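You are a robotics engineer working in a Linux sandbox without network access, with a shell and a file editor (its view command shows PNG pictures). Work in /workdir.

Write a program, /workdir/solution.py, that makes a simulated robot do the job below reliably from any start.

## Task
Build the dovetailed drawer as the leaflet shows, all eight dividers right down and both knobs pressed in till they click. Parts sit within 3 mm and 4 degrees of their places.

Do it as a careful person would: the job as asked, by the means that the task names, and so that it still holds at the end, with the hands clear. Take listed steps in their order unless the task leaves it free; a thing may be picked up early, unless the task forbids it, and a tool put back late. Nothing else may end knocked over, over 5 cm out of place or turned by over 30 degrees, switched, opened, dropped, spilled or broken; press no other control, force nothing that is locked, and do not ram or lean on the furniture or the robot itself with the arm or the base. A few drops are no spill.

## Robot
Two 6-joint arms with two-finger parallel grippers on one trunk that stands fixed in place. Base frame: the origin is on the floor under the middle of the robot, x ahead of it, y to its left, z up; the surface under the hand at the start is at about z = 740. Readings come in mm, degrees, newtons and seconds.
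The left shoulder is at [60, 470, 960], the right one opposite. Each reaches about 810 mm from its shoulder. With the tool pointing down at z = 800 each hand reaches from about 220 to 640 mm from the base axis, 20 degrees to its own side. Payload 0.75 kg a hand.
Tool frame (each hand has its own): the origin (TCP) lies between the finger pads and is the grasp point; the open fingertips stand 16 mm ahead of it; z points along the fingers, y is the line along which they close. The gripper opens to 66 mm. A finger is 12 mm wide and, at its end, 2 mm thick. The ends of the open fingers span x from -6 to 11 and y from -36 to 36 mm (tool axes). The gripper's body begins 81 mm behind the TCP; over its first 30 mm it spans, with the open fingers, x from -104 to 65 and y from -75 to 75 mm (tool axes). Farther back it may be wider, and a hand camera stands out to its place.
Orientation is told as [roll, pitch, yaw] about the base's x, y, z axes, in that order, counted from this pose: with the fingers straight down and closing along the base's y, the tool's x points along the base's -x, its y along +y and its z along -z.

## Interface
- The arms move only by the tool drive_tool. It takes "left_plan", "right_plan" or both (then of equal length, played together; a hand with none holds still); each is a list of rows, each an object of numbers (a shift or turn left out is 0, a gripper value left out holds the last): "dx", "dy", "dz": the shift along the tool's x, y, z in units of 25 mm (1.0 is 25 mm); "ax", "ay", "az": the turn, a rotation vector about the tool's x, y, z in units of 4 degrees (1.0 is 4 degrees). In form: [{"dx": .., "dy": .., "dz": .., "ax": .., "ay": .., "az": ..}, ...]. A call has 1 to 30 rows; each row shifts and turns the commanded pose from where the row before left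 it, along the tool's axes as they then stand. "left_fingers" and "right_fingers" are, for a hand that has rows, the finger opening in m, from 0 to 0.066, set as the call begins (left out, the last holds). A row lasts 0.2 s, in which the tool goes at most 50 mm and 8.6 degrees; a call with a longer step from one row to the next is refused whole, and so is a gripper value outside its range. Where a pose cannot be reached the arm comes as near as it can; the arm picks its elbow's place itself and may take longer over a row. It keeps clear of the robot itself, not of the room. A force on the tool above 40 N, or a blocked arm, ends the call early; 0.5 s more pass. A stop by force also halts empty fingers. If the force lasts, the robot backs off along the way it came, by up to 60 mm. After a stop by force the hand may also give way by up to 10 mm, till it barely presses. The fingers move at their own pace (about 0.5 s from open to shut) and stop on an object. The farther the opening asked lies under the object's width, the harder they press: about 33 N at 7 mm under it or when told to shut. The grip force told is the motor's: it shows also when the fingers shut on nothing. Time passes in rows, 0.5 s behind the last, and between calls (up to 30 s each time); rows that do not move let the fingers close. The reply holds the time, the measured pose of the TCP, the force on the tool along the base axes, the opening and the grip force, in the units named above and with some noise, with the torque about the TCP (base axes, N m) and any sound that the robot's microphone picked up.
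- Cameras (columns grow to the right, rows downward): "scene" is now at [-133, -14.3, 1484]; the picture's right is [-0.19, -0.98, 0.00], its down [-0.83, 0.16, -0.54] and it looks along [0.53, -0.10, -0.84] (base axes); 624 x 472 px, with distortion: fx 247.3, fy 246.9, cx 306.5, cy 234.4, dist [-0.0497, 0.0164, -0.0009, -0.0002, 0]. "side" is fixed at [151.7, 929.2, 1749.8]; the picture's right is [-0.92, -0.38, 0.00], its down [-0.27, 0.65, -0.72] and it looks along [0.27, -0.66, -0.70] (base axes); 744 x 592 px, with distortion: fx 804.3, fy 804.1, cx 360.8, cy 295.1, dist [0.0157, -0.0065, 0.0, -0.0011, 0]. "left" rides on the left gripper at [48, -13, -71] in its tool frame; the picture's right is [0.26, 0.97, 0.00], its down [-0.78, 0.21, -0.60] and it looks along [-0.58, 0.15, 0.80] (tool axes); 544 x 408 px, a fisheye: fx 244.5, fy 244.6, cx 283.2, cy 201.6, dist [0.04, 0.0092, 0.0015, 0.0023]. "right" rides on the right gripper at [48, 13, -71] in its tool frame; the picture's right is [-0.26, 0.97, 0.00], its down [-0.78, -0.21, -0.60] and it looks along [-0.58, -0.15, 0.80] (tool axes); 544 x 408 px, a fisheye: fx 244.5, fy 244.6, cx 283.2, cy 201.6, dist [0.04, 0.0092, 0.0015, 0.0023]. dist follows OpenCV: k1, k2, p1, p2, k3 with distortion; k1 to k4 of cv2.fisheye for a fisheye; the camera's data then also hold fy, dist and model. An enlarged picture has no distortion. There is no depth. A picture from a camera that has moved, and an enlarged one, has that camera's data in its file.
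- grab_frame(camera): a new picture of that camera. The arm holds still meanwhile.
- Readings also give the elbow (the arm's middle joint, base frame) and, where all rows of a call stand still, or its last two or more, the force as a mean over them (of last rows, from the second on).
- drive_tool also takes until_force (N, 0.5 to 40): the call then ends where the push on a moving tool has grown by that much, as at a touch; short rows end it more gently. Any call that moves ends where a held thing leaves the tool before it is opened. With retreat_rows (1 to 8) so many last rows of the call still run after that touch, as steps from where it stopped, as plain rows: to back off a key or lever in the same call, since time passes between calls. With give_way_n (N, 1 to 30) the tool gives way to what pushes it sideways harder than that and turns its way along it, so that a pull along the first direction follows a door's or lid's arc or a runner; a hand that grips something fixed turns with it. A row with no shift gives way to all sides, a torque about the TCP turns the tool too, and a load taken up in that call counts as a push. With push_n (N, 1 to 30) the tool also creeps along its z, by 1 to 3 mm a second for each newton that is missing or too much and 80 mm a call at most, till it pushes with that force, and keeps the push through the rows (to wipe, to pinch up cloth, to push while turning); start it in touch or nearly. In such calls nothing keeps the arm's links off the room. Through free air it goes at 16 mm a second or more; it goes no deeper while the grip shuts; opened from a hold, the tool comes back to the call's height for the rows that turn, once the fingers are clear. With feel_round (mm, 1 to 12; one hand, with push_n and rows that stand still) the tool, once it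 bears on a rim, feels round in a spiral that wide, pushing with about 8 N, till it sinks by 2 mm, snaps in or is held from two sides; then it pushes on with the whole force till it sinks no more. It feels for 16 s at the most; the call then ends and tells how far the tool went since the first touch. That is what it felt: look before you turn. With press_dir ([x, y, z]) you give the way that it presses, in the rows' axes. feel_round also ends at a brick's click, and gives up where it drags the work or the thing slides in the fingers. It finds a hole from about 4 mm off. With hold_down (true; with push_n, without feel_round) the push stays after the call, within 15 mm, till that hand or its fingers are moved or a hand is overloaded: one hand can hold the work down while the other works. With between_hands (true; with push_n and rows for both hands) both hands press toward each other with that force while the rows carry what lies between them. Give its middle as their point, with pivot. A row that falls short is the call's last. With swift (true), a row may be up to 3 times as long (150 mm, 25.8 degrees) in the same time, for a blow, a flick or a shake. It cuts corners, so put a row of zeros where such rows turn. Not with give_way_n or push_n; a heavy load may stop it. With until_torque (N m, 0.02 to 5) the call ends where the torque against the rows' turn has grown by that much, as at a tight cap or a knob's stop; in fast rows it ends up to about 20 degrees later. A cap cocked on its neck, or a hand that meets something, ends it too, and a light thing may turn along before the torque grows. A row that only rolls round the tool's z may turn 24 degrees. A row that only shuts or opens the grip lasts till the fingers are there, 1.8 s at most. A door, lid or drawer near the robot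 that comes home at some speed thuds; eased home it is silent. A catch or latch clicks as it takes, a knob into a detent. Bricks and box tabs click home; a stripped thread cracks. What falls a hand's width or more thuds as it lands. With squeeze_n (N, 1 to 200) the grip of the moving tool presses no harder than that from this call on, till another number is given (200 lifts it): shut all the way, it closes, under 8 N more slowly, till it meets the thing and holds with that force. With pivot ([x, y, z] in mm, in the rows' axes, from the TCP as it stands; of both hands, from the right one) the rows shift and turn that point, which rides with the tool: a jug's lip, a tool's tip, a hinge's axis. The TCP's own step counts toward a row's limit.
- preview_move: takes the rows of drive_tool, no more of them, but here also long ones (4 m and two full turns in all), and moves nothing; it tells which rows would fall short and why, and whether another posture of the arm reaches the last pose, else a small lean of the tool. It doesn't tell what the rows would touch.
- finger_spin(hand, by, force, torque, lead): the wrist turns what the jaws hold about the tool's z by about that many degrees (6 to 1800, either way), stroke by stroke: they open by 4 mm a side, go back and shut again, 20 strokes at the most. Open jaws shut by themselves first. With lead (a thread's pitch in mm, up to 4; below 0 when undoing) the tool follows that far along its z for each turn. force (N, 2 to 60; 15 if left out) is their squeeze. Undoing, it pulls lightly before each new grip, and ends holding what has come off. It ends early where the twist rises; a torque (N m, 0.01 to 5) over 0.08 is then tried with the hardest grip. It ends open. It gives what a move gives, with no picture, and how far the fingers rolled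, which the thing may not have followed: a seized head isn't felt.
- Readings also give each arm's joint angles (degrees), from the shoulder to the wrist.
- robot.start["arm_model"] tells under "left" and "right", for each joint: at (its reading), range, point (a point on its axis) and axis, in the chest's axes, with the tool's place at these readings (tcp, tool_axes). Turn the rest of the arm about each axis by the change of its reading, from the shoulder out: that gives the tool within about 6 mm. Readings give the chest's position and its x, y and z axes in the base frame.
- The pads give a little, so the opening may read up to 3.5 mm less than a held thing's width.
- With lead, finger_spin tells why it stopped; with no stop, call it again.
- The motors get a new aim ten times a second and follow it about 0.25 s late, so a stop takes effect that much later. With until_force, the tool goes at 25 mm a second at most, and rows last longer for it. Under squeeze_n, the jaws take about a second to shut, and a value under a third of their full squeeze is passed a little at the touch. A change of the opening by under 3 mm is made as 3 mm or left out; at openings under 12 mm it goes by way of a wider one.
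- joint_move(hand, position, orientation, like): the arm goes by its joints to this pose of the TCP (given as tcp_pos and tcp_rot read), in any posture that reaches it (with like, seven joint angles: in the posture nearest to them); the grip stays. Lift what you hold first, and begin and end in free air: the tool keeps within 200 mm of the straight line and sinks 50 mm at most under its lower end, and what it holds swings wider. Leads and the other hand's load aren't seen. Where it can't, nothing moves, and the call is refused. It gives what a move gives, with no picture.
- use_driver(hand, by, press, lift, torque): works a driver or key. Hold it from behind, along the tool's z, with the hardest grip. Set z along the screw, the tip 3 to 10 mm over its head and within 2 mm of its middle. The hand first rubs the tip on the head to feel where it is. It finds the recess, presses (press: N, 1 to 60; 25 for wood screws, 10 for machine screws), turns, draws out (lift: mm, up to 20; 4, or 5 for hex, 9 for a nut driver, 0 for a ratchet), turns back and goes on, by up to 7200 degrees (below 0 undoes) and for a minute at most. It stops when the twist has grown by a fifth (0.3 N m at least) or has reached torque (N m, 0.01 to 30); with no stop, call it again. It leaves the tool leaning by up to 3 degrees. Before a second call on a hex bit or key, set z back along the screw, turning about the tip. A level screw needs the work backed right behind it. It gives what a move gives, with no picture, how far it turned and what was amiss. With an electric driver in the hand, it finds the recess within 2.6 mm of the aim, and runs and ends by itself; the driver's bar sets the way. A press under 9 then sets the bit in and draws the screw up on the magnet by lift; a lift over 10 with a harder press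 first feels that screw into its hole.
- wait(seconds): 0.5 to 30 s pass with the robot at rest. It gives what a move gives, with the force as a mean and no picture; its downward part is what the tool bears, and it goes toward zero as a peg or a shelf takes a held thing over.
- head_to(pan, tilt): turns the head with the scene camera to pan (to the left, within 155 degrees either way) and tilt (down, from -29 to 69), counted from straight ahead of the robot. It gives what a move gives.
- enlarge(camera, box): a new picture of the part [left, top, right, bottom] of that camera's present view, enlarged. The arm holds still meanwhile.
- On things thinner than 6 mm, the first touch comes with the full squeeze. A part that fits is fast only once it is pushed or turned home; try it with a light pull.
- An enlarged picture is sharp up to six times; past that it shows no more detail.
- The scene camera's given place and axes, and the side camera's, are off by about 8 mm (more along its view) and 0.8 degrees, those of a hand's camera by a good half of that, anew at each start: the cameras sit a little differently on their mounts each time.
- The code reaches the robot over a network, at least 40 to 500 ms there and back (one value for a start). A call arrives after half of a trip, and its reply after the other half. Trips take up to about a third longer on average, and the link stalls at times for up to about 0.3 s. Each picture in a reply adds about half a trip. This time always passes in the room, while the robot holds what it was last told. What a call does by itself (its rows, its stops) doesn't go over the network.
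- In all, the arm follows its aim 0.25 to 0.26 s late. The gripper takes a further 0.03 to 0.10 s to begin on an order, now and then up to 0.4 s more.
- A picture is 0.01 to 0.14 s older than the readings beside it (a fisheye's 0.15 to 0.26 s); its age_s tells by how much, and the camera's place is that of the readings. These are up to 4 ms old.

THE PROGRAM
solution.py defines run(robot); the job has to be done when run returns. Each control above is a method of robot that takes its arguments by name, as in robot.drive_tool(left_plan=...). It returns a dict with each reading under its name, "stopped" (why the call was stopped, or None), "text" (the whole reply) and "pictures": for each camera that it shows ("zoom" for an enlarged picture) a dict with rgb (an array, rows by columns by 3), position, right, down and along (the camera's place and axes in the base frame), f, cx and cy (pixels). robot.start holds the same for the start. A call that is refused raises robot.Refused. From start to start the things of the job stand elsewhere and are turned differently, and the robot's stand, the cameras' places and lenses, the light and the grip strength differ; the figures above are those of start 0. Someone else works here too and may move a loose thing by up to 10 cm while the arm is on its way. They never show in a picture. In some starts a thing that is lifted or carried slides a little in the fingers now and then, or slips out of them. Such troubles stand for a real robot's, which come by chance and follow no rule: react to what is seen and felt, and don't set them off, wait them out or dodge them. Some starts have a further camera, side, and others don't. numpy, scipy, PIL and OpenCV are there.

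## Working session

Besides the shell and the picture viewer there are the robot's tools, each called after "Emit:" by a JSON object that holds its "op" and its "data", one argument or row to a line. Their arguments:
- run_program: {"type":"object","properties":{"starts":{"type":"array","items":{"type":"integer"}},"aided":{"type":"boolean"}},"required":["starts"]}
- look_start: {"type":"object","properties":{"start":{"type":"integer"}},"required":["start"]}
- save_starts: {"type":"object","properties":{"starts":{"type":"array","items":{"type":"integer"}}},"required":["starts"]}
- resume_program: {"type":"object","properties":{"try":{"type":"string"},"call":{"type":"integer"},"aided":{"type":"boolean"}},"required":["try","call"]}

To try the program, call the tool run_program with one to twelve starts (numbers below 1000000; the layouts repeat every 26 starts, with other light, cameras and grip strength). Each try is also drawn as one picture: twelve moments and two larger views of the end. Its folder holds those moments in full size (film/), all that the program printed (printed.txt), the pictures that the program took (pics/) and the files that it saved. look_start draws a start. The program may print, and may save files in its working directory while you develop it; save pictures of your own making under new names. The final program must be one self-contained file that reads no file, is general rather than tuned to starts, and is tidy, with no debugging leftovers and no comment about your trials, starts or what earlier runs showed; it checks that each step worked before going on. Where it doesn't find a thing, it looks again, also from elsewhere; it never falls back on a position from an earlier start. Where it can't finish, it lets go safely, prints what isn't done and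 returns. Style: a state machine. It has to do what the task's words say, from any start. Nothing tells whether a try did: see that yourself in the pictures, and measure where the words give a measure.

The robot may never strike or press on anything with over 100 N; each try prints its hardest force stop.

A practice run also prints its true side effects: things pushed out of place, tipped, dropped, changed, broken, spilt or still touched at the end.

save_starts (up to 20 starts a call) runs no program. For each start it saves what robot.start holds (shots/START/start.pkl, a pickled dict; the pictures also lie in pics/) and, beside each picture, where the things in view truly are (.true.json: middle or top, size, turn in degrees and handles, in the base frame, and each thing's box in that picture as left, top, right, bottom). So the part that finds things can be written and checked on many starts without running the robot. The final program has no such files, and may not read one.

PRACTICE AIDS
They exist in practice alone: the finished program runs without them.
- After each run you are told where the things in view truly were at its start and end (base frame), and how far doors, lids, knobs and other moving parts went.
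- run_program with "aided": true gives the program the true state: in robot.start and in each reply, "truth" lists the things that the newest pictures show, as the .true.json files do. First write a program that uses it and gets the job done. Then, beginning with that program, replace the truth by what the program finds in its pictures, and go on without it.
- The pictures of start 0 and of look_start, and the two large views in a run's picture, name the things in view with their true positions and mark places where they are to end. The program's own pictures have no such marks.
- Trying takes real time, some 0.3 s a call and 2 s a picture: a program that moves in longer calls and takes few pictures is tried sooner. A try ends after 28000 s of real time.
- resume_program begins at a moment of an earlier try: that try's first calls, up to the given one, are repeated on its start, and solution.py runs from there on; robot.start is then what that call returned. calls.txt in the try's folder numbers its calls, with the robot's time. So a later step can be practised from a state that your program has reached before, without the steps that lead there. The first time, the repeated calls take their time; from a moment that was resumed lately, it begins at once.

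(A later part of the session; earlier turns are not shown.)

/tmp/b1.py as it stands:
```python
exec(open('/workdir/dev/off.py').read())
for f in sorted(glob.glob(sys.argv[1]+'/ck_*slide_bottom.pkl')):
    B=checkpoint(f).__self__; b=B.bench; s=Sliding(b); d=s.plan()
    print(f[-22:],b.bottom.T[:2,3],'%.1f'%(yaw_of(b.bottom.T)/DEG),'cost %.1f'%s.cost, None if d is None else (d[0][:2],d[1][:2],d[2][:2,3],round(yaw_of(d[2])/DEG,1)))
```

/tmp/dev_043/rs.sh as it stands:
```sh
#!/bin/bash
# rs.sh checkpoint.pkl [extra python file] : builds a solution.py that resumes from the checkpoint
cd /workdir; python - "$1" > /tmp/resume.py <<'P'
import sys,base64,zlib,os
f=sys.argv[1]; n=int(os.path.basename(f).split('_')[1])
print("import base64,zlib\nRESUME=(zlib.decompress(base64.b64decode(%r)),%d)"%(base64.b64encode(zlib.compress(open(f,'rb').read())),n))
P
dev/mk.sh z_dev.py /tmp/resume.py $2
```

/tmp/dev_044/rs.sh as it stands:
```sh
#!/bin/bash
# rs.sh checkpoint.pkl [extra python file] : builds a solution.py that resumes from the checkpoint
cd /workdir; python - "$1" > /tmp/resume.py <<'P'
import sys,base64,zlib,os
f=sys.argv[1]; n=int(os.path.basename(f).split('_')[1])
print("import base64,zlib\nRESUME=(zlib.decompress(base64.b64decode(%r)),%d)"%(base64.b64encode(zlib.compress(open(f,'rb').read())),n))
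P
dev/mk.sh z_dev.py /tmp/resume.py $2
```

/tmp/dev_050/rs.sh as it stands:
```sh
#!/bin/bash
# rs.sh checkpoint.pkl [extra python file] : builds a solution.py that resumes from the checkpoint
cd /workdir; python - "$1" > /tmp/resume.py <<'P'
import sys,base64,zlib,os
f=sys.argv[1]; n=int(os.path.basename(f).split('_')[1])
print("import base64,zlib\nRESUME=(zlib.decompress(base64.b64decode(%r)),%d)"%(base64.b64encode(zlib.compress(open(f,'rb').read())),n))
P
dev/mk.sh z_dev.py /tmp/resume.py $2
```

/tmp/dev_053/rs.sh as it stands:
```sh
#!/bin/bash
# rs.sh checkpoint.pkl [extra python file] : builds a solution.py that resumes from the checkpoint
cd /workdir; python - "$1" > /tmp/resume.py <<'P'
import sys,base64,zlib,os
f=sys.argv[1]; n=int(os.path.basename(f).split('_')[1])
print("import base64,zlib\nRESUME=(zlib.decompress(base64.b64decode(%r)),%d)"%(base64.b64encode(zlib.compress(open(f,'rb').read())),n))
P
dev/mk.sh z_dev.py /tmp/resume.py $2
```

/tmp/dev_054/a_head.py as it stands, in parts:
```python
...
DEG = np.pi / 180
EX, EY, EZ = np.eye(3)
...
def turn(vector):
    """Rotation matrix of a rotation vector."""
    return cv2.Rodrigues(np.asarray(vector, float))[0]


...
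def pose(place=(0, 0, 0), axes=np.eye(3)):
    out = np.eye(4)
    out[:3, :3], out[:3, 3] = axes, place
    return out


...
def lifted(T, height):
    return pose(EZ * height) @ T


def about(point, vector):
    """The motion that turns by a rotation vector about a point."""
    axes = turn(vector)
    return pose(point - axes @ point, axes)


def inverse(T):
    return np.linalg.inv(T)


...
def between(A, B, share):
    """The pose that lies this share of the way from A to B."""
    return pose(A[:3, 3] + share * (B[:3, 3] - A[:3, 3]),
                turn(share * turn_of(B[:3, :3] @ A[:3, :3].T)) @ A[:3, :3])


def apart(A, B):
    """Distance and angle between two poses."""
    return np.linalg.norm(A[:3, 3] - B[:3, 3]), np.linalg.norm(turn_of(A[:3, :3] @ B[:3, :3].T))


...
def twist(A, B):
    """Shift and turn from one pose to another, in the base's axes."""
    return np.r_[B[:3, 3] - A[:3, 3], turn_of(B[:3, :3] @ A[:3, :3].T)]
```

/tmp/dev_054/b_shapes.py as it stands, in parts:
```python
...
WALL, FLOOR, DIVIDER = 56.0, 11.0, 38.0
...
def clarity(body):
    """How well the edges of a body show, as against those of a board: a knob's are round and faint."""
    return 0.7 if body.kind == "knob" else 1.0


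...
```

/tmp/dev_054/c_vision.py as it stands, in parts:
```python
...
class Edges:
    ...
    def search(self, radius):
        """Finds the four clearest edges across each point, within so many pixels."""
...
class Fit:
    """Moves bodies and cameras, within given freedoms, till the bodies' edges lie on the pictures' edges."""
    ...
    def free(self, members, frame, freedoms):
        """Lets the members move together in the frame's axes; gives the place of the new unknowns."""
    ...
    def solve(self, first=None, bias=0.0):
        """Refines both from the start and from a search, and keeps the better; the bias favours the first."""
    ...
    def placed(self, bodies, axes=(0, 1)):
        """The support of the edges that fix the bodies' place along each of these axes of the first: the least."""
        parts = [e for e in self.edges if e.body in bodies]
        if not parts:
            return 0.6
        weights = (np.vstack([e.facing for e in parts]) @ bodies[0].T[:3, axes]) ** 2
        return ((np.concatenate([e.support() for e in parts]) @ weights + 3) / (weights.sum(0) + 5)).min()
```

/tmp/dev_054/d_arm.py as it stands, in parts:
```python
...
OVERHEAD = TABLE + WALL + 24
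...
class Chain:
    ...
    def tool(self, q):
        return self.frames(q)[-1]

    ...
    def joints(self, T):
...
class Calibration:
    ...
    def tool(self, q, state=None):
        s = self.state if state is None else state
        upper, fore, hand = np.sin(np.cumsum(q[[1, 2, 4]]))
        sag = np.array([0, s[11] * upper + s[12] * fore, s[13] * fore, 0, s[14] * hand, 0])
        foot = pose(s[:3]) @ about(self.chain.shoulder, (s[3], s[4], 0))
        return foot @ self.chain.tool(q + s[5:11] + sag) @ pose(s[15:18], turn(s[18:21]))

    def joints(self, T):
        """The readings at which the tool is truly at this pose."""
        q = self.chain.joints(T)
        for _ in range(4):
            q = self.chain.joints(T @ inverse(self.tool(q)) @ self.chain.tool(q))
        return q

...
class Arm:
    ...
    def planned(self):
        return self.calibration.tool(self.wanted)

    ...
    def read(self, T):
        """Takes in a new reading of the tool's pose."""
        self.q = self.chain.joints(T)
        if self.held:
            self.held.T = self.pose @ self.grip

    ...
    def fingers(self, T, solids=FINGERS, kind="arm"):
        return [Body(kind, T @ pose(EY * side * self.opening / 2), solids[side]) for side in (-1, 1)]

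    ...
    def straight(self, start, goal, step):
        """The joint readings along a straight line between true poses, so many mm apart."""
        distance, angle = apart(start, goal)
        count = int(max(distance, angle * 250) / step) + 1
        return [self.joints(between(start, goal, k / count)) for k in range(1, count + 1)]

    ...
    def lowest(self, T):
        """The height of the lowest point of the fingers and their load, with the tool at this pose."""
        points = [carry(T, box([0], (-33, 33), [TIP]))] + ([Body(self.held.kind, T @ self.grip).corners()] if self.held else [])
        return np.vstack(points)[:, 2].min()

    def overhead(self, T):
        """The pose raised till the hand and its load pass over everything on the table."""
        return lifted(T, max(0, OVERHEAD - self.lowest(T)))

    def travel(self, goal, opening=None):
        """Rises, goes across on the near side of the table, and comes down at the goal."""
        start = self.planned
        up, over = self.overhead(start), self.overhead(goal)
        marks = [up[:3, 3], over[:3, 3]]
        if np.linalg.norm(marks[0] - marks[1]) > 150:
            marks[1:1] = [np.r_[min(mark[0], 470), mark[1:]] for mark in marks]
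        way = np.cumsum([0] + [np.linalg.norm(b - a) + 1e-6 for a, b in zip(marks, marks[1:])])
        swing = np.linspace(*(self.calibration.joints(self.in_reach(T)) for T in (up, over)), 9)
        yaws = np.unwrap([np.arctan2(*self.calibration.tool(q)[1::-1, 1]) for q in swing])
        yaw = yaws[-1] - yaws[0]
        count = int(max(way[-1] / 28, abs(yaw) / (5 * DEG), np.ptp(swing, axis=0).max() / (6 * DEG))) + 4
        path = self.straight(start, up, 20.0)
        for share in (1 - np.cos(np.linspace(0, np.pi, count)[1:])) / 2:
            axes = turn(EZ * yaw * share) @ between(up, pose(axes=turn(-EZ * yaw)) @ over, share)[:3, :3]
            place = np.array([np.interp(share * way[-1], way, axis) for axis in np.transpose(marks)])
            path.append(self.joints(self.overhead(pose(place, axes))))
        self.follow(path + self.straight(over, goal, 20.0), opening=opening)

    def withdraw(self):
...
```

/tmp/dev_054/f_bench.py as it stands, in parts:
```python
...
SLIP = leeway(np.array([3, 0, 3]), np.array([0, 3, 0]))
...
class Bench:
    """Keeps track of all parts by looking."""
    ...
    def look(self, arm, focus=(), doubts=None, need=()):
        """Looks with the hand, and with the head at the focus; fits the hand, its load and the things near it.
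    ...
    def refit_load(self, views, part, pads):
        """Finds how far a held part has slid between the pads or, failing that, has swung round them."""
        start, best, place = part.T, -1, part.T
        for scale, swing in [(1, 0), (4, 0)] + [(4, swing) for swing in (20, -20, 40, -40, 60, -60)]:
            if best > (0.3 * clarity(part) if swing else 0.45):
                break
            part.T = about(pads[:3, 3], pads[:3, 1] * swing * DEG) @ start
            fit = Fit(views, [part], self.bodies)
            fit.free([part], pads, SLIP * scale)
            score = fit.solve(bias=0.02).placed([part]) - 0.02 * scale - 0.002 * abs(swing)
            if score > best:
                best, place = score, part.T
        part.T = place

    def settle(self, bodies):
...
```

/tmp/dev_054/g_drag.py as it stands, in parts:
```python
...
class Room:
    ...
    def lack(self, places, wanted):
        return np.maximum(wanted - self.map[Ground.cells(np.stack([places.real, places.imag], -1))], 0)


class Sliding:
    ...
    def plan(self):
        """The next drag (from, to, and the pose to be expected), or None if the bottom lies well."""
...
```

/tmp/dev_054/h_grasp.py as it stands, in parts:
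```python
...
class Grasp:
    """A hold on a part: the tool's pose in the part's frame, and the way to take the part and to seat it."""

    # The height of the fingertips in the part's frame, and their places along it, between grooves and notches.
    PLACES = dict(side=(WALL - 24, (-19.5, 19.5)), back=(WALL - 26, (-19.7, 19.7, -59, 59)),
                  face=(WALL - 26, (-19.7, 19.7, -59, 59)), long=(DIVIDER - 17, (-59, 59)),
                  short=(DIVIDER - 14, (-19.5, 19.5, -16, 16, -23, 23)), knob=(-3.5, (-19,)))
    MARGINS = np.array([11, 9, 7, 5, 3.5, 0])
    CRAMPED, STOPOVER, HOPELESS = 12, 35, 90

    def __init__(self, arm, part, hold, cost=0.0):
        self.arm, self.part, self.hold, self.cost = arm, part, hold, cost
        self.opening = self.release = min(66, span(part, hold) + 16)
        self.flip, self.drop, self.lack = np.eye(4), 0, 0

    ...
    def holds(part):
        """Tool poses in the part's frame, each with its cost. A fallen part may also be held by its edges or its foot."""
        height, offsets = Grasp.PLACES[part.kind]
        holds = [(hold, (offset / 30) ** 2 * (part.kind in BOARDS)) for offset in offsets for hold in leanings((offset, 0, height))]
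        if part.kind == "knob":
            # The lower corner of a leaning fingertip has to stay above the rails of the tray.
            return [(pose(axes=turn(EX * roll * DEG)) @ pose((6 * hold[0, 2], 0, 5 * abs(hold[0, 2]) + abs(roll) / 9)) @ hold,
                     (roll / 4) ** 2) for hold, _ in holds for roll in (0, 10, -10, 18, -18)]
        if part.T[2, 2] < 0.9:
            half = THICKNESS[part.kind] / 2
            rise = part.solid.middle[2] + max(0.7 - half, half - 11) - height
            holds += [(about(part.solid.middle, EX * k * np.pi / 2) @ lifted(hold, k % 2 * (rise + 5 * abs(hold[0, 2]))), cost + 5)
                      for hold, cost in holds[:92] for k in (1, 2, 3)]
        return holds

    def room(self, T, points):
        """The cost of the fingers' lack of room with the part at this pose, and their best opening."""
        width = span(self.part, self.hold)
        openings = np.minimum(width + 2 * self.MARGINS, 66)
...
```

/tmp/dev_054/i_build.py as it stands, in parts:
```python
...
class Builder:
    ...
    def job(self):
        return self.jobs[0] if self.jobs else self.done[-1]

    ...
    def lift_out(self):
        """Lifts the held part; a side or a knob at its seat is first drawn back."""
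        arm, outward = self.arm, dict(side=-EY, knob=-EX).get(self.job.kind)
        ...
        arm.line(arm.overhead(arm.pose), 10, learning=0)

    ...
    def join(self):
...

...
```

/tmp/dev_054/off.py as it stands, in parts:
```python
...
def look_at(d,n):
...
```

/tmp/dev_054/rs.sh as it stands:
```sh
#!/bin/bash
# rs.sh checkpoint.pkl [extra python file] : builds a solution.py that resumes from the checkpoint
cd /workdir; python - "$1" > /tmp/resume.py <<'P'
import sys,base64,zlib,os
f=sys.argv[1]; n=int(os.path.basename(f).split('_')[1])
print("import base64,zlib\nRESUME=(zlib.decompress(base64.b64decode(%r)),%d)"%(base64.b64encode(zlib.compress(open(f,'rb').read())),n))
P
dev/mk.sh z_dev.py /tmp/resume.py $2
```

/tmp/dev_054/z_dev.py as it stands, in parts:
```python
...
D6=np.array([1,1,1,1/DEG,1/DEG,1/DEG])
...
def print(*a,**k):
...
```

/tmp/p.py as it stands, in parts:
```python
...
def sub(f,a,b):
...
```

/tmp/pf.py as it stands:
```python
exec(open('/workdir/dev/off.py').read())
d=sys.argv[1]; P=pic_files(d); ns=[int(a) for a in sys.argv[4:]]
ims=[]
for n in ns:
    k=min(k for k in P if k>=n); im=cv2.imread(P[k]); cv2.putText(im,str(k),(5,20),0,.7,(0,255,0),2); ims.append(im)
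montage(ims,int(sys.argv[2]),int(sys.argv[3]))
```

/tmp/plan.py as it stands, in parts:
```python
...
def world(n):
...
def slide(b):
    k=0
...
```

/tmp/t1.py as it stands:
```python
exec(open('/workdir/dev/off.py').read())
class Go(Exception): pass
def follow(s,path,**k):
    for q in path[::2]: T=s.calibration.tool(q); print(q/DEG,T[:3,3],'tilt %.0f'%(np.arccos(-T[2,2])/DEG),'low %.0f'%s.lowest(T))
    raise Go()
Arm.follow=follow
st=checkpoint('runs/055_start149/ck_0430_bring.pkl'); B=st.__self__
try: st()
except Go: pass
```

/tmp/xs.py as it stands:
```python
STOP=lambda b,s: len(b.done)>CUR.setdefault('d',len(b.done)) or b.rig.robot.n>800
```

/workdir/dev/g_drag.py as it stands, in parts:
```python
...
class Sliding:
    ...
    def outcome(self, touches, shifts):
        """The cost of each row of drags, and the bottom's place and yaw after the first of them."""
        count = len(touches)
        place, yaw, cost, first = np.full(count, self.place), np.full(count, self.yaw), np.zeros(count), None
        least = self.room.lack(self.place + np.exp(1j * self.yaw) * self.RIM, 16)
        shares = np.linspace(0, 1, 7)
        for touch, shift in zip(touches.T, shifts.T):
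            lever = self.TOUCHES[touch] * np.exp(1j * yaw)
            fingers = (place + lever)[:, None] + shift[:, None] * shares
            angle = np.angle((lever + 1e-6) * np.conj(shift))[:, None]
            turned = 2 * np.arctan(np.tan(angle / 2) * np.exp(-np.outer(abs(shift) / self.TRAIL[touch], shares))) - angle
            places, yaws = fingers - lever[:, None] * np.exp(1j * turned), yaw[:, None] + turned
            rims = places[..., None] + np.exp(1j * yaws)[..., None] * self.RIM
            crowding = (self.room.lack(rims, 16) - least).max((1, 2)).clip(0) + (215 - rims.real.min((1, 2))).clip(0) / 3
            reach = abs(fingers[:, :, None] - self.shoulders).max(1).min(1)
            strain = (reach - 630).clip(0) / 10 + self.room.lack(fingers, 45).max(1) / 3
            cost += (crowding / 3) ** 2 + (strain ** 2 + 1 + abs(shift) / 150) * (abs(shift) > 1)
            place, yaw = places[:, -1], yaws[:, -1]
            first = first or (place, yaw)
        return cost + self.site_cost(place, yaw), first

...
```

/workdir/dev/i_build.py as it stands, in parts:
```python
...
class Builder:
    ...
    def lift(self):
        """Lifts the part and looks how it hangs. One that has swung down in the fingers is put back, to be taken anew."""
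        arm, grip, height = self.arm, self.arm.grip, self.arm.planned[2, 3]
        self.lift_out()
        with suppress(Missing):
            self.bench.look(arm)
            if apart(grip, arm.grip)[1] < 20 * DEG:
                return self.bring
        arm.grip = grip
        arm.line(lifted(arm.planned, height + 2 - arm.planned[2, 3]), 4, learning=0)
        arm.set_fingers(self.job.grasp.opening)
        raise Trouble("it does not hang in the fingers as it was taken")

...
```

```bash
cd /workdir; cat > /tmp/e.py <<'E'
exec(open('/tmp/p.py').read())
sub('g_drag.py','''            strain = (reach - 630).clip(0) / 10 + self.room.lack(fingers, 45).max(1) / 3
''','''            strain = (reach - 630).clip(0) / 10 + (272 - fingers.real.min(1)).clip(0) / 4 + self.room.lack(fingers, 45).max(1) / 3
''')
sub('d_arm.py','''        """Rises, goes across on the near side of the table, and comes down at the goal."""
        start = self.planned
        up, over = self.overhead(start), self.overhead(goal)
''','''        """Rises, goes across on the near side of the table, and comes down at the goal. A load gets room to sag."""
        start, spare = self.planned, 35 * bool(self.held)
        up, over = self.overhead(start, spare), self.overhead(goal, spare)
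''')
sub('d_arm.py','''        path = self.straight(start, up, 20.0)
        for share in (1 - np.cos(np.linspace(0, np.pi, count)[1:])) / 2:
            axes = turn(EZ * yaw * share) @ between(up, pose(axes=turn(-EZ * yaw)) @ over, share)[:3, :3]
            place = np.array([np.interp(share * way[-1], way, axis) for axis in np.transpose(marks)])
            path.append(self.joints(self.overhead(pose(place, axes))))
        self.follow(path + self.straight(over, goal, 20.0), opening=opening)
''','''        path, shares = [], (1 - np.cos(np.linspace(0, np.pi, count)[1:])) / 2
        for share in shares:
            axes = turn(EZ * yaw * share) @ between(up, pose(axes=turn(-EZ * yaw)) @ over, share)[:3, :3]
            place = np.array([np.interp(share * way[-1], way, axis) for axis in np.transpose(marks)])
            path.append(self.joints(self.overhead(pose(place, axes), spare)))
        if np.abs(np.diff(path, axis=0)).max() > 60 * DEG:
            # The wrist would flip over on that way, so the joints go evenly instead.
            path = [self.joints(self.overhead(self.calibration.tool(q), spare)) for q in swing[0] + np.outer(shares, swing[-1] - swing[0])]
        self.follow(self.straight(start, up, 20.0) + path + self.straight(over, goal, 20.0), opening=opening)
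''')
sub('d_arm.py','''    def overhead(self, T):
        """The pose raised till the hand and its load pass over everything on the table."""
        return lifted(T, max(0, OVERHEAD - self.lowest(T)))
''','''    def overhead(self, T, spare=0):
        """The pose raised till the hand and its load pass over everything on the table."""
        return lifted(T, max(0, OVERHEAD + spare - self.lowest(T)))
''')
sub('f_bench.py','''        """Finds how far a held part has slid between the pads or, failing that, has swung round them."""
        start, best, place = part.T, -1, part.T
        for scale, swing in [(1, 0), (4, 0)] + [(4, swing) for swing in (20, -20, 40, -40, 60, -60)]:
            if best > (0.3 * clarity(part) if swing else 0.45):
                break
            part.T = about(pads[:3, 3], pads[:3, 1] * swing * DEG) @ start
            fit = Fit(views, [part], self.bodies)
            fit.free([part], pads, SLIP * scale)
            score = fit.solve(bias=0.02).placed([part]) - 0.02 * scale - 0.002 * abs(swing)
            if score > best:
                best, place = score, part.T
        part.T = place
''','''        """Finds how far a held part has slid between the pads; with two views, also how far it has swung down."""
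        swings = [lifted(about(pads[:3, 3], pads[:3, 1] * angle * DEG) @ part.T, -10) for angle in range(-60, 61, 10)]
        stages = [(1, [part.T], 0.45), (4, [part.T], 0.45 * clarity(part)), (2, swings * (len(views) > 1), 0)]
        results = []
        for stage, (scale, starts, enough) in enumerate(stages):
            for part.T in starts:
                fit = Fit(views, [part], self.bodies)
                fit.free([part], pads, SLIP * scale)
                results.append((fit.solve(bias=0.02).placed([part]) - 0.02 - 0.05 * stage, part.T))
            score, part.T = max(results, key=lambda result: result[0])
            if score > enough:
                break
''')
sub('i_build.py','''        arm, grip, height = self.arm, self.arm.grip, self.arm.planned[2, 3]
        self.lift_out()
        with suppress(Missing):
            self.bench.look(arm)
            if apart(grip, arm.grip)[1] < 20 * DEG:
                return self.bring
''','''        arm, part, grip, height = self.arm, self.job.part, self.arm.grip, self.arm.planned[2, 3]
        self.lift_out()
        with suppress(Missing):
            if self.bench.look(arm, [part]).placed([part]) > 0.4 * clarity(part) and apart(grip, arm.grip)[1] < 15 * DEG:
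                return self.bring
''')
sub('h_grasp.py','short=(DIVIDER - 14,','short=(DIVIDER - 18,')
sub('h_grasp.py','''                      for hold, cost in holds[:92] for k in (1, 2, 3)]
        return holds
''','''                      for hold, cost in holds[:92] for k in (1, 2, 3)]
        elif part.kind == "short":
            # A shallower hold leaves more room between the long dividers.
            holds += [(lifted(hold, 4), cost + 3) for hold, cost in holds]
        return holds
''')
E
python /tmp/e.py; python /tmp/t1.py;  python /tmp/b1.py runs/055_start151 | head -5; grep -n "def lifted" -A4 dev/a_head.py
```

```text
[ 52.24  19.76 120.38 -74.90  33.86 120.95] [ 370.91 -218.04  875.20] tilt 45 low 837
[ 52.19  16.93 119.50 -69.38  34.45 114.17] [ 371.14 -217.42  892.74] tilt 45 low 855
[ 51.92  17.23 119.06 -70.05  33.20 113.32] [ 372.93 -212.51  892.73] tilt 45 low 855
[ 51.35  17.86 118.15 -71.30  30.69 111.57] [ 376.46 -202.87  892.71] tilt 45 low 855
[ 50.46  18.87 116.67 -72.87  26.95 108.80] [ 381.59 -188.84  892.69] tilt 45 low 855
[ 49.23  20.33 114.49 -74.15  22.05 104.59] [ 388.14 -170.93  892.65] tilt 45 low 855
[ 47.72  22.34 111.43 -73.43  16.15  97.51] [ 395.88 -149.80  892.61] tilt 45 low 855
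[ 46.05  24.96 107.31 -63.44   9.72  80.62] [ 404.51 -126.19  892.57] tilt 45 low 855
[  44.37   28.25  102.00    0.24    8.00    9.90] [ 410.78 -105.13  887.65] tilt 43 low 847
[ 42.86  32.20  95.43  48.59  11.63 -45.26] [423.21 -75.05 892.47] tilt 45 low 855
[ 41.64  36.74  87.62  55.43  19.68 -58.31] [432.61 -49.37 892.42] tilt 45 low 855
[ 40.75  41.76  78.73  55.49  28.05 -63.72] [441.58 -24.85 892.38] tilt 45 low 855
[ 40.19  47.12  68.99  53.97  36.30 -66.49] [449.80  -2.37 892.33] tilt 45 low 855
[ 39.89  52.63  58.74  52.18  44.14 -67.81] [ 456.97   17.24  892.30] tilt 45 low 855
[ 39.77  58.05  48.49  50.55  51.23 -68.12] [ 462.83   33.28  892.27] tilt 45 low 855
[ 39.75  62.98  39.03  49.26  57.20 -67.69] [ 467.18   45.17  892.24] tilt 45 low 855
[ 39.76  66.71  31.77  48.40  61.40 -66.94] [ 469.86   52.48  892.23] tilt 45 low 855
[ 39.52  68.07  29.13  48.20  63.07 -66.84] [ 472.22   52.85  892.23] tilt 45 low 855
[ 39.54  70.26  31.61  50.06  59.66 -70.53] [ 472.22   52.86  857.23] tilt 45 low 820
_0016_slide_bottom.pkl [ 601.56   64.29] -58.6 cost 416.7 (array([ 600.72,  180.91]), array([ 373.99,  207.91]), array([ 439.01,  111.10]), np.float64(-25.2))
_0028_slide_bottom.pkl [ 438.79   90.84] -35.7 cost 57.2 (array([ 520.00,   32.50]), array([ 548.10,   69.82]), array([ 461.29,  119.46]), np.float64(-29.8))
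_0038_slide_bottom.pkl [ 345.77   58.31] -20.7 cost 84.0 (array([418.16, -33.12]), array([468.96,  -8.85]), array([ 383.45,   70.44]), np.float64(-11.9))
_0048_slide_bottom.pkl [ 357.10   69.81] -15.6 cost 44.4 (array([437.30, -14.86]), array([469.93,  -9.48]), array([ 383.52,   68.84]), np.float64(-11.2))
_0058_slide_bottom.pkl [ 357.27   69.55] -15.5 cost 43.9 (array([437.53, -15.06]), array([ 472.49,    2.32]), array([ 383.82,   78.07]), np.float64(-9.5))
41:def lifted(T, height):
42-    return pose(EZ * height) @ T
43-
44-
45-def about(point, vector):
```

```bash
cd /workdir; sed -i 's/np.abs(np.diff(path, axis=0)).max() > 60 \* DEG/np.abs(np.diff(path, axis=0)).max() > 20 * DEG/' dev/d_arm.py; python /tmp/t1.py | cut -c1-100; cat > /tmp/pl2.py <<'E'
exec(open('/tmp/plan.py').read().split("if __name__")[0])
src=open(sys.argv[1]).read(); exec(src)
o=[]
for n in range(26):
    B,b=world(n); k,c=slide(b); o.append('%d:%d/%.0f'%(n,k,c))
print(' '.join(o))
E
python /tmp/pl2.py /tmp/dev_054/g_drag.py & python /tmp/pl2.py dev/g_drag.py > /tmp/o2.txt; wait; cat /tmp/o2.txt; grep -l "meet the robot" runs/04[2-9]*/log.txt runs/05*/log.txt | while read f; do awk -v f=$f '/^\[/{s=$2} /NOTE.*meet the robot/{print f,s}' $f; done | sort | uniq -c
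```

```text
[ 52.24  19.76 120.38 -74.90  33.86 120.95] [ 370.91 -218.04  875.20] tilt 45 low 837
[ 52.19  17.01 119.35 -69.03  34.67 113.87] [ 371.47 -217.69  892.74] tilt 45 low 855
[ 51.96  17.93 117.72 -66.92  35.19 110.61] [ 375.85 -214.84  892.69] tilt 45 low 855
[ 51.51  19.44 114.41 -62.21  36.34 103.53] [ 383.98 -209.16  894.27] tilt 44 low 855
[ 50.85  21.38 109.47 -55.06  38.31  92.82] [ 394.73 -200.57  897.91] tilt 42 low 855
[ 50.01  23.74 102.98 -46.08  41.27  79.23] [ 406.72 -188.74  903.49] tilt 39 low 855
[ 49.02  26.51  95.08 -36.04  45.34  63.76] [ 418.56 -173.11  911.00] tilt 35 low 855
[ 47.91  29.82  85.97 -25.74  50.35  47.55] [ 429.26 -153.07  919.73] tilt 30 low 855
[ 46.72  33.80  76.04 -15.64  55.77  31.53] [ 438.34 -128.41  928.15] tilt 25 low 855
[45.51 38.45 65.88 -5.86 60.76 16.21] [445.84 -99.78 934.21] tilt 20 low 855
[ 44.32  43.61  56.27   3.66  64.47   1.69] [452.09 -68.84 936.10] tilt 17 low 855
[ 43.18  48.95  47.93  12.94  66.43 -12.16] [457.40 -38.02 933.25] tilt 19 low 855
[ 42.15  54.07  41.33  21.88  66.70 -25.52] [461.93  -9.85 926.38] tilt 24 low 855
[ 41.25  58.68  36.53  30.22  65.85 -38.25] [ 465.70   13.68  916.99] tilt 31 low 855
[ 40.51  62.56  33.19  37.54  64.67 -49.70] [ 468.61   31.56  907.31] tilt 36 low 855
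[ 39.97  65.53  30.93  43.28  63.74 -58.87] [ 470.64   43.72  899.25] tilt 41 low 855
[ 39.64  67.42  29.59  46.94  63.22 -64.80] [ 471.83   50.63  894.02] tilt 44 low 855
[ 39.52  68.06  29.14  48.20  63.07 -66.85] [ 472.21   52.85  892.23] tilt 45 low 855
[ 39.54  70.26  31.61  50.06  59.66 -70.53] [ 472.22   52.86  857.23] tilt 45 low 820
0:1/0 1:2/0 2:1/1 3:3/0 4:1/0 5:3/1 6:2/0 7:1/0 8:2/0 9:1/0 10:1/2 11:1/0 12:1/1 13:2/0 14:1/1 15:1/1 16:1/0 17:3/0 18:2/0 19:1/4 20:2/0 21:2/0 22:1/0 23:1/0 24:2/2 25:1/1
0:1/0 1:2/0 2:1/1 3:4/0 4:1/0 5:4/0 6:2/0 7:1/0 8:2/0 9:1/0 10:1/2 11:1/0 12:1/1 13:2/1 14:1/1 15:1/1 16:1/0 17:4/0 18:2/0 19:1/4 20:2/0 21:2/0 22:1/0 23:1/0 24:2/2 25:1/1
     18 runs/043_start73/log.txt slide_bottom
      5 runs/050_start125/log.txt slide_bottom
     18 runs/055_start151/log.txt slide_bottom
```

```bash
cd /workdir; cat > /tmp/l5.py <<'E'
exec(open('/workdir/dev/off.py').read())
import re,functools
pic_files=functools.lru_cache(None)(pic_files)
cases=[]
for f in sorted(glob.glob('runs/049*/log.txt')+glob.glob('runs/05[035]*/log.txt')):
    for l in open(f):
        m=re.match(r'\[(\d+)\] (\w+) ?(.*?) t=',l)
        if m: st=m.group(2); job=m.group(3)
        g=re.search(r'look (\d+) .*sup [\d.]+ [\d.]+ part ([\d.]+)/(\d+) pl ([\d.]+).*grip \[([^\]]*)\]',l)
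        if g: cases.append((float(g.group(4)),os.path.dirname(f),int(g.group(1)),st,job,g.group(5)))
cases.sort(); print(len(cases),np.percentile([c[0] for c in cases],[0,.1,1,5,50]))
sel=[c for c in cases if 'knob' not in c[4]][:24]+[c for c in cases if 'knob' in c[4]][:10]
_r=Bench.refit_load; N=[0]; _s=Fit.solve
def solve(s,*a,**k): N[0]+=1; return _s(s,*a,**k)
Fit.solve=solve
for c in sel[int(sys.argv[1])::2]:
    b,arm,a,k=look_at(c[1],c[2]); G0=arm.grip; part=arm.held; N[0]=0
    try: fit=b.look(arm,*a,**k); print(c[0],c[1][5:],*c[2:5],'was',c[5],'now %.2f'%fit.placed([part]),twist(np.eye(4),arm.grip@inverse(G0))*D6,N[0])
    except Trouble as e: print(c,e)
E
python /tmp/l5.py 0 > /tmp/o1.txt & python /tmp/l5.py 1 > /tmp/o2.txt; wait; cat /tmp/o1.txt /tmp/o2.txt
```

```text
2788 [ 0.33  0.36  0.45  0.51  0.64]
0.33 053_start136 567 lower_divider short divider 2 was -1.5  0.0  0.4  0.1  0.2  0.0 now 0.63 [ 0.13 -0.05  0.19  0.06  0.04  0.03] 17
0.36 049_start110 545 lower_divider short divider 3 was -1.5 -0.0  0.5  0.1  0.1  0.1 now 0.36 [-1.53 -0.03  0.48  0.07  0.12  0.05] 17
0.38 053_start136 608 lower_divider short divider 3 was -1.6 -0.0  0.1  0.0  0.4  0.0 now 0.48 [ 1.35 -0.03 -0.51 -0.00  0.17 -0.05] 17
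0.41 049_start107 509 lower_divider short divider 1 was -1.5  0.0  0.4 -0.0  0.2  0.0 now 0.66 [ 0.07 -0.07  0.15 -0.05 -0.02 -0.03] 17
0.41 050_start125 451 start_divider long divider 2 was  0.1 -0.0 -0.1  0.0  0.1  0.0 now 0.41 [ 0.13 -0.02 -0.14  0.02  0.07  0.00] 18
0.42 050_start126 653 lower_divider short divider 3 was -1.6 -0.0  0.5 -0.0  0.4 -0.0 now 0.61 [-0.21 -0.05  0.44 -0.02 -0.08 -0.07] 17
0.43 049_start104 428 lower_divider short divider 1 was -1.5  0.0  0.5  0.0 -0.6  0.1 now 0.43 [-1.52  0.02  0.55  0.05 -0.59  0.10] 17
0.43 049_start115 411 level_divider long divider 3 was -0.3  0.1  0.7  0.0 -0.7 -0.3 now 0.43 [-0.28  0.08  0.74  0.02 -0.66 -0.27] 18
0.43 050_start128 377 start_divider long divider 1 was -0.0  0.1  0.1  0.2 -0.1 -0.4 now 0.43 [-0.02  0.10  0.15  0.16 -0.12 -0.42] 18
0.43 053_start129 320 start_divider long divider 2 was  0.0 -0.0  0.0  0.1 -0.0  0.0 now 0.43 [ 0.02 -0.00  0.04  0.07 -0.01  0.03] 18
0.43 055_start149 550 lower_divider short divider 3 was -1.5 -0.0  0.7  0.1 -0.8  0.0 now 0.50 [ 0.90 -0.08  0.24  0.08 -1.05 -0.02] 17
0.44 050_start125 448 bring long divider 2 was -0.1  0.0  0.4  0.1 -0.4 -0.0 now 0.44 [-0.10  0.04  0.42  0.05 -0.39 -0.01] 18
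0.45 053_start133 268 start_knob knob 1 was -0.1  0.0  0.0 -0.0  1.4 -0.0 now 0.45 [-0.09  0.01  0.00 -0.00  1.40 -0.02] 4
0.49 050_start124 317 bring knob 1 was  1.3 -0.0 -1.3 -0.0 -2.3 -0.0 now 0.49 [ 1.33 -0.00 -1.34 -0.04 -2.32 -0.05] 3
0.51 049_start107 277 start_knob knob 1 was  0.0  0.0 -0.2  0.0 -0.2  0.0 now 0.51 [ 0.02  0.04 -0.22  0.00 -0.23  0.01] 3
0.52 055_start141 263 start_knob knob 2 was  0.1  0.0 -0.2 -0.0  0.1 -0.0 now 0.52 [ 0.12  0.01 -0.19 -0.03  0.08 -0.05] 3
0.53 049_start115 267 start_knob knob 2 was -0.0  0.0  0.0 -0.0  0.2 -0.0 now 0.53 [-0.01  0.02  0.01 -0.00  0.23 -0.00] 3
2788 [ 0.33  0.36  0.45  0.51  0.64]
0.35 055_start150 562 lower_divider short divider 3 was -1.6  0.0 -0.2 -0.0  0.6 -0.0 now 0.69 [-0.14  0.04 -0.49 -0.03  0.37 -0.07] 17
0.36 055_start150 520 lower_divider short divider 2 was -1.5 -0.0  0.2 -0.0  0.4  0.0 now 0.68 [ 0.11 -0.01 -0.09  0.01  0.29  0.03] 17
0.4 050_start128 386 level_divider long divider 1 was  0.4 -0.1 -0.3 -0.1 -0.6  0.1 now 0.40 [ 0.37 -0.05 -0.29 -0.05 -0.60  0.09] 18
0.41 050_start119 395 start_divider long divider 2 was  0.1  0.0 -0.0 -0.0 -0.2 -0.0 now 0.41 [ 0.10  0.02 -0.04 -0.02 -0.24 -0.03] 18
0.42 049_start107 550 lower_divider short divider 2 was -1.6  0.0  0.7 -0.1  0.1  0.1 now 0.42 [-1.57  0.02  0.70 -0.11  0.12  0.07] 18
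0.42 053_start136 685 level_divider short divider 5 was -0.6 -0.0  0.1  0.0  0.4  0.1 now 0.42 [-0.63 -0.03  0.11  0.02  0.42  0.13] 4
0.43 049_start110 581 level_divider short divider 4 was -0.1 -0.0 -0.3  0.0 -0.1 -0.0 now 0.64 [-1.40 -0.03 -0.29  0.04  0.06  0.00] 17
0.43 049_start115 501 lower_divider short divider 2 was -1.5  0.0  0.6 -0.0 -0.3  0.1 now 0.43 [-1.51  0.02  0.59 -0.05 -0.27  0.08] 17
0.43 050_start128 391 lower_divider long divider 1 was  0.1 -0.1 -0.3 -0.1 -0.2  0.1 now 0.43 [ 0.13 -0.06 -0.33 -0.08 -0.16  0.12] 18
0.43 053_start136 445 level_divider long divider 3 was  1.1 -0.2 -1.1 -0.2 -2.1  0.6 now 0.43 [ 1.14 -0.17 -1.09 -0.23 -2.12  0.64] 18
0.44 049_start110 503 lower_divider short divider 2 was -1.5 -0.1  0.6  0.1  0.6  0.1 now 0.44 [-1.48 -0.09  0.56  0.07  0.59  0.09] 17
0.44 050_start125 459 start_divider long divider 2 was -0.0 -0.0 -0.1 -0.0 -0.0  0.0 now 0.44 [-0.03 -0.02 -0.06 -0.03 -0.01  0.01] 18
0.49 049_start104 203 start_knob knob 1 was  0.4  0.1 -0.6 -0.0 -0.0 -0.0 now 0.49 [ 0.35  0.09 -0.59 -0.02 -0.03 -0.02] 3
0.49 050_start124 334 start_knob knob 1 was -0.1  0.0  0.1 -0.0  0.0 -0.0 now 0.49 [-0.10  0.01  0.10 -0.02  0.05 -0.02] 3
0.52 050_start128 337 start_knob knob 2 was  0.2  0.0 -0.2 -0.0 -0.3 -0.0 now 0.52 [ 0.20  0.03 -0.15 -0.02 -0.32 -0.01] 3
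0.53 049_start107 246 bring knob 1 was -0.1  0.0  0.0 -0.0 -0.4 -0.2 now 0.53 [-0.10  0.02  0.03 -0.01 -0.39 -0.23] 3
0.53 050_start125 310 start_knob knob 1 was  0.0  0.0 -0.0 -0.0 -0.3  0.0 now 0.53 [ 0.04  0.03 -0.03 -0.00 -0.32  0.00] 3
```

```bash
cd /workdir; sed -n 362,392p runs/055_start150/log.txt | cut -c1-200; echo; sed -n 462,476p runs/055_start148/log.txt | cut -c1-200; echo; sed -n 725,745p runs/055_start151/log.txt | cut -c1-200;  python /tmp/pf.py runs/055_start150 2 700 375 376 385 386
```

```text
[369] check long divider 2 t=842 real=1251
  look 369 corr [-0.1 -0.5 -0.1 -0.0 -0.2  0.1] sup 0.71 0.77 part 0.59/341 pl 0.55 foc 0.73  5s
checked long divider 2 [-0.6  0.7 -0.1  0.1 -0.4  0.0] [-0.9  0.6]  -> None
[371] choose long divider 3 t=842 real=1256
[371] reach long divider 3 t=842 real=1257
  grasp left tilt -10 at -59 open 28/24 cost 0.5 drop 0 top True inner False unseen False
  move 373 l 37 miss [-0.2  1.2  0.5 -0.4 -0.0 -0.3] F [ 9.0 -5.0 -4.0] w 28.0 
  look 374 FAILED the long is not where it should be
long divider 3: the long is not where it should be
[376] recover long divider 3 t=856 real=1272
  move 377 l 1 miss [ 0.1  0.7  1.7 -0.1 -0.2 -0.0] F [13.0 -7.0 -3.0] w 28.0 
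[378] survey long divider 3 t=860 real=1275
  move 379 l 19 miss [ 0.1 -0.3  0.2  0.1 -0.2 -0.3] F [ 2.0 -2.0 -6.0] w 28.0 
[382] choose long divider 3 t=865 real=1297
[382] reach long divider 3 t=865 real=1297
  grasp left tilt -10 at -59 open 28/24 cost 0.5 drop 0 top True inner False unseen False
  move 383 l 19 miss [ 1.0 -1.2  1.9 -0.2 -0.3 -0.0] F [-12.0   6.0   2.0] w 28.0 
  look 384 FAILED the long is not where it should be
long divider 3: the long is not where it should be
[386] recover long divider 3 t=885 real=1316
  move 387 l 1 miss [ 1.3 -0.1  1.2  0.0  0.1 -0.1] F [-12.0   7.0  -0.0] w 28.0 
[388] survey long divider 3 t=890 real=1319
  move 389 l 19 miss [-0.3  1.2 -0.4  0.2 -0.1 -0.2] F [ 1.0 -0.0 -6.0] w 28.0 
[392] choose long divider 3 t=894 real=1350
[392] search long divider 3 t=894 real=1350
   fallen long 0.59 [ 475.4  214.8  780.4] [-10.7   1.2  13.1]
  move 395 l 20 miss [ 1.6  0.2  0.5 -0.0  0.1  0.1] F [-11.0   6.0  -3.0] w 66.0 
  look 395 corr [ 0.4 -1.2 -0.0  0.0  0.0  0.0] sup 0.73 part 0.00/0 pl 0.60 foc 0.60  2s
   fallen long 0.65 [ 485.6  217.8  767.6] [-11.3   0.0  11.0]
[396] choose long divider 3 t=919 real=1382
[396] reach long divider 3 t=919 real=1383

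  move 451 r 4 miss [ 0.6 -2.6  1.4  0.0  0.1 -0.1] F [-11.0 -13.0   5.0] w 5.1  off [-2.6 -0.3 21.4  0.1 -0.0 -0.1]
  move 452 r 4 miss [ 1.6 -0.5 10.3  0.6 -0.3 -0.0] F [ 3.0 -0.0 14.0] w 5.1  off [-0.2 -1.7 18.5 -0.3 -0.6 -0.0]
  move 453 r 1 miss [ 2.8 -0.5 10.1  0.9 -0.5 -0.1] F [ 14.0  12.0   2.0] w 5.1  off [-0.2 -1.7 18.4 -0.6 -0.8 -0.1]
  move 454 r 1 miss [ 1.6  1.0 10.0  0.7 -0.6  0.1] F [-17.0 -16.0   9.0] w 5.1  off [ 1.3 -3.6 18.2 -0.6 -0.6  0.1]
  move 455 r 1 miss [ 3.3 -0.6  9.8  0.6 -0.7  0.1] F [ -8.0 -11.0   9.0] w 5.1  off [ 1.4 -3.7 18.0 -0.7 -0.5  0.1]
  move 456 r 1 miss [ 2.7  3.2  9.8  1.0 -0.7  0.4] F [ 15.0  15.0   1.0] w 5.1  off [ 1.5 -3.5 18.1 -0.8 -0.9  0.4]
  move 457 r 1 miss [ 2.9  1.3  9.5  0.9 -0.8  0.1] F [-12.0 -13.0   8.0] w 5.1  off [ 1.6 -3.6 17.8 -0.9 -0.8  0.1]
short divider 1: it sticks on the way down
[457] recover short divider 1 t=859 real=1445
  move 458 r 7 miss [ 1.3 -0.8  0.9  0.0 -0.2 -0.1] F [-1.0 -1.0 -5.0] w 5.1  off [ 0.6 -5.0 71.1 -1.1 -0.8  0.1]
[459] bring short divider 1 t=862 real=1451
  move 460 r 5 miss [ 1.1  0.7 -0.1  0.2 -0.6 -0.1] F [-8.0 -9.0 -0.0] w 5.1  off [ 0.6 -1.6 69.0 -0.6 -0.1 -0.1]
  look 460 corr [ 0.4  0.4  0.4  0.1 -0.1  0.0] sup 0.62 0.77 part 0.69/276 pl 0.66 foc 0.72 grip [ 1.3 -0.0 -0.3 -0.0 -4.2  0.0]  off [ 1.7 -0.3 70.7 -0.7 -4.3 -0.3] 4s
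     ends [-3.4 -0.2 19.8 -3.8 -1.1 31.6]
[462] start_divider short divider 1 t=864 real=1457

  move 737 r 5 miss [ 0.8 -0.3  3.4  0.1 -0.3 -0.4] F [-10.0 -20.0   3.0] w 5.2  off [-0.0 -1.2 36.5 -0.3 -0.2 -0.4]
  look 737 corr [ 0.1  0.4  0.3  0.0 -0.0  0.0] sup 0.72 0.75 part 0.72/219 pl 0.54 foc 0.71 grip [ 0.1  0.1 -0.0  0.0 -0.1  0.1]  off [-0.7 -1.1 36.8 -0.3 -0.3 -0.5] 5s
     ends [ 0.8 -0.5 -8.6  0.8 -1.7 -7.8]
[739] lower_divider short divider 4 t=1417 real=2283
  move 740 r 4 miss [ 1.1  1.2  6.1  0.2 -0.3 -0.2] F [ -7.0 -14.0   6.0] w 5.2  off [ 1.6 -1.0 26.2 -0.2 -0.2 -0.2]
  move 741 r 1 miss [ 2.1  0.4  3.7  0.5 -0.5 -0.4] F [10.0 17.0 -2.0] w 5.2  off [ 1.4 -0.8 23.8 -0.3 -0.6 -0.4]
  move 742 r 4 miss [ 0.3 -0.1  4.7  0.1 -0.2 -0.2] F [-4.0 -7.0  7.0] w 5.2  off [ 0.1 -0.5 12.7 -0.2 -0.1 -0.2]
  move 743 r 3 miss [ 0.4 -0.0 11.3  0.1 -0.2 -0.1] F [ -7.0 -14.0  12.0] w 5.2  off [ 0.2 -0.5  8.3 -0.2 -0.1 -0.1]
  move 744 r 1 miss [ 2.3  1.4  9.8  0.6 -0.5 -0.3] F [  8.0  12.0   2.0] w 5.2  off [ 2.3 -0.7  7.0 -0.3 -0.7 -0.3]
  move 745 r 1 miss [-0.2  2.9  9.4  0.4 -0.2 -0.4] F [-11.0 -20.0   8.0] w 5.2  off [ 3.1 -0.8  6.6 -0.1 -0.5 -0.4]
  move 746 r 1 miss [ 1.3  1.6  9.0  0.3 -0.2 -0.3] F [ -9.0 -20.0   8.0] w 5.2  off [ 4.1 -1.0  6.1 -0.1 -0.4 -0.3]
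  move 747 r 1 miss [ 1.3  3.7  8.8  0.9 -0.6 -0.3] F [ 9.0 18.0 -4.0] w 5.2  off [ 2.6 -0.7  6.1 -0.3 -1.1 -0.3]
  move 748 r 1 miss [ 0.9  1.7  8.7  0.9 -0.6 -0.4] F [ -8.0 -15.0   4.0] w 5.2  off [ 2.6 -0.8  6.0 -0.3 -1.1 -0.4]
short divider 4: it sticks on the way down
[748] recover short divider 4 t=1431 real=2321
  move 749 r 8 miss [ 0.0 -0.2  0.6 -0.3 -0.1  0.1] F [-0.0  0.0 -6.0] w 5.2  off [ 2.3 -1.0 70.9 -0.5 -0.8 -0.3]
[750] bring short divider 4 t=1435 real=2330
  move 751 r 5 miss [ 0.1  0.6  1.5  0.4 -0.1  0.1] F [ -6.0 -13.0  -0.0] w 5.2  off [ 0.9  0.0 70.6  0.0 -0.4  0.1]
  look 751 corr [-0.0 -0.2  0.2  0.1  0.0 -0.0] sup 0.73 0.76 part 0.76/229 pl 0.66 foc 0.73 grip [ 0.4 -0.0 -0.8 -0.0 -1.9 -0.1]  off [-0.1 -0.1 72.1  0.0 -2.4 -0.4] 4s
     ends [-0.9  0.4 23.8 -1.0 -0.6 30.3]
[753] start_divider short divider 4 t=1436 real=2338
```

View /workdir/pics/m.png

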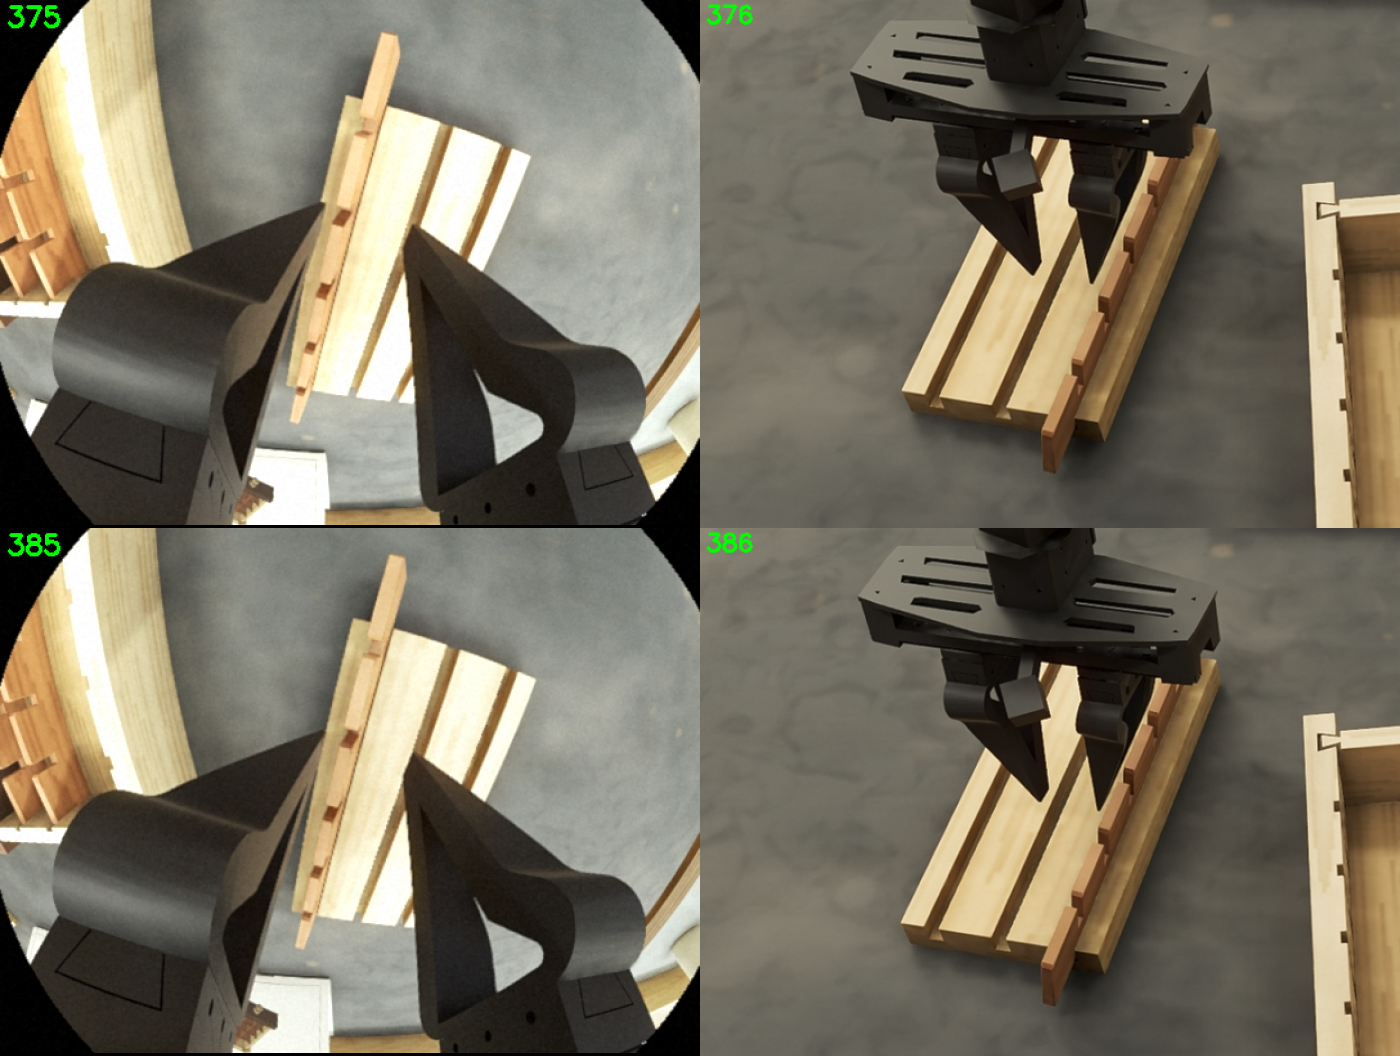

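```bash
cd /workdir; dev/rs.sh runs/055_start141/ck_0512_lift.pkl /tmp/xs.py
```

```text
2613 ../solution.py
```

Emit:
{"op": "resume_program", "data": {
  "try": "055_start141",
  "call": 512
}}

```text
start 141: the program ran to its end; ended at 1132 s after 42 calls; force stops 0; side effects: none; picture: runs/056_start141/film.png
truly, at the start (base frame, mm): oak drawer bottom middle [458.0, 59.0, 745.0], turned 179.0 degrees; dovetailed side middle [483.0, 215.0, 768.0], turned -63.0 degrees; dovetailed side middle [466.0, -107.0, 768.0], turned 83.0 degrees; ash back board middle [462.0, 490.0, 768.0], turned 11.0 degrees; walnut face board middle [568.0, -388.0, 768.0], turned -177.0 degrees; long divider middle [603.0, 400.0, 767.0], turned 1.0 degrees; long divider middle [603.0, 365.0, 767.0], turned 1.0 degrees; long divider middle [604.0, 330.0, 767.0], turned 1.0 degrees; short divider middle [464.0, -164.0, 767.0], turned -5.0 degrees; short divider middle [461.0, -199.0, 767.0], turned -5.0 degrees; short divider middle [459.0, -234.0, 767.0], turned -5.0 degrees; short divider middle [456.0, -269.0, 767.0], turned -5.0 degrees; short divider middle [453.0, -304.0, 767.0], turned -5.0 degrees; turned knob middle [665.0, -198.0, 760.0], turned -100.0 degrees; turned knob middle [655.0, -257.0, 760.0], turned -100.0 degrees; narrow grooved holder middle [603.0, 365.0, 749.0], turned -89.0 degrees
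truly, at the end (base frame, mm): oak drawer bottom middle [389.0, 22.0, 745.0], turned 180.0 degrees; dovetailed side middle [510.0, 22.0, 768.0], turned 180.0 degrees; dovetailed side middle [268.0, 23.0, 768.0], turned 0.0 degrees; ash back board middle [389.0, 106.0, 768.0], turned 180.0 degrees; walnut face board middle [389.0, -63.0, 768.0], turned 0.0 degrees; long divider middle [389.0, 61.0, 770.0], turned 180.0 degrees; long divider middle [389.0, 22.0, 770.0], turned 0.0 degrees; long divider middle [389.0, -17.0, 770.0], turned 0.0 degrees; short divider middle [464.0, -164.0, 767.0], turned -5.0 degrees; short divider middle [461.0, -199.0, 767.0], turned -5.0 degrees; short divider middle [389.0, 22.0, 770.0], turned 90.0 degrees; short divider middle [428.0, 22.0, 770.0], turned 90.0 degrees; short divider middle [468.0, 22.0, 770.0], turned 90.0 degrees; turned knob middle [330.0, -79.0, 768.0], turned 0.0 degrees; turned knob middle [448.0, -80.0, 768.0], turned 0.0 degrees; wide grooved holder middle [459.0, -234.0, 749.0], turned -95.0 degrees
END real 192 left 2 [('the face', 1)]
```

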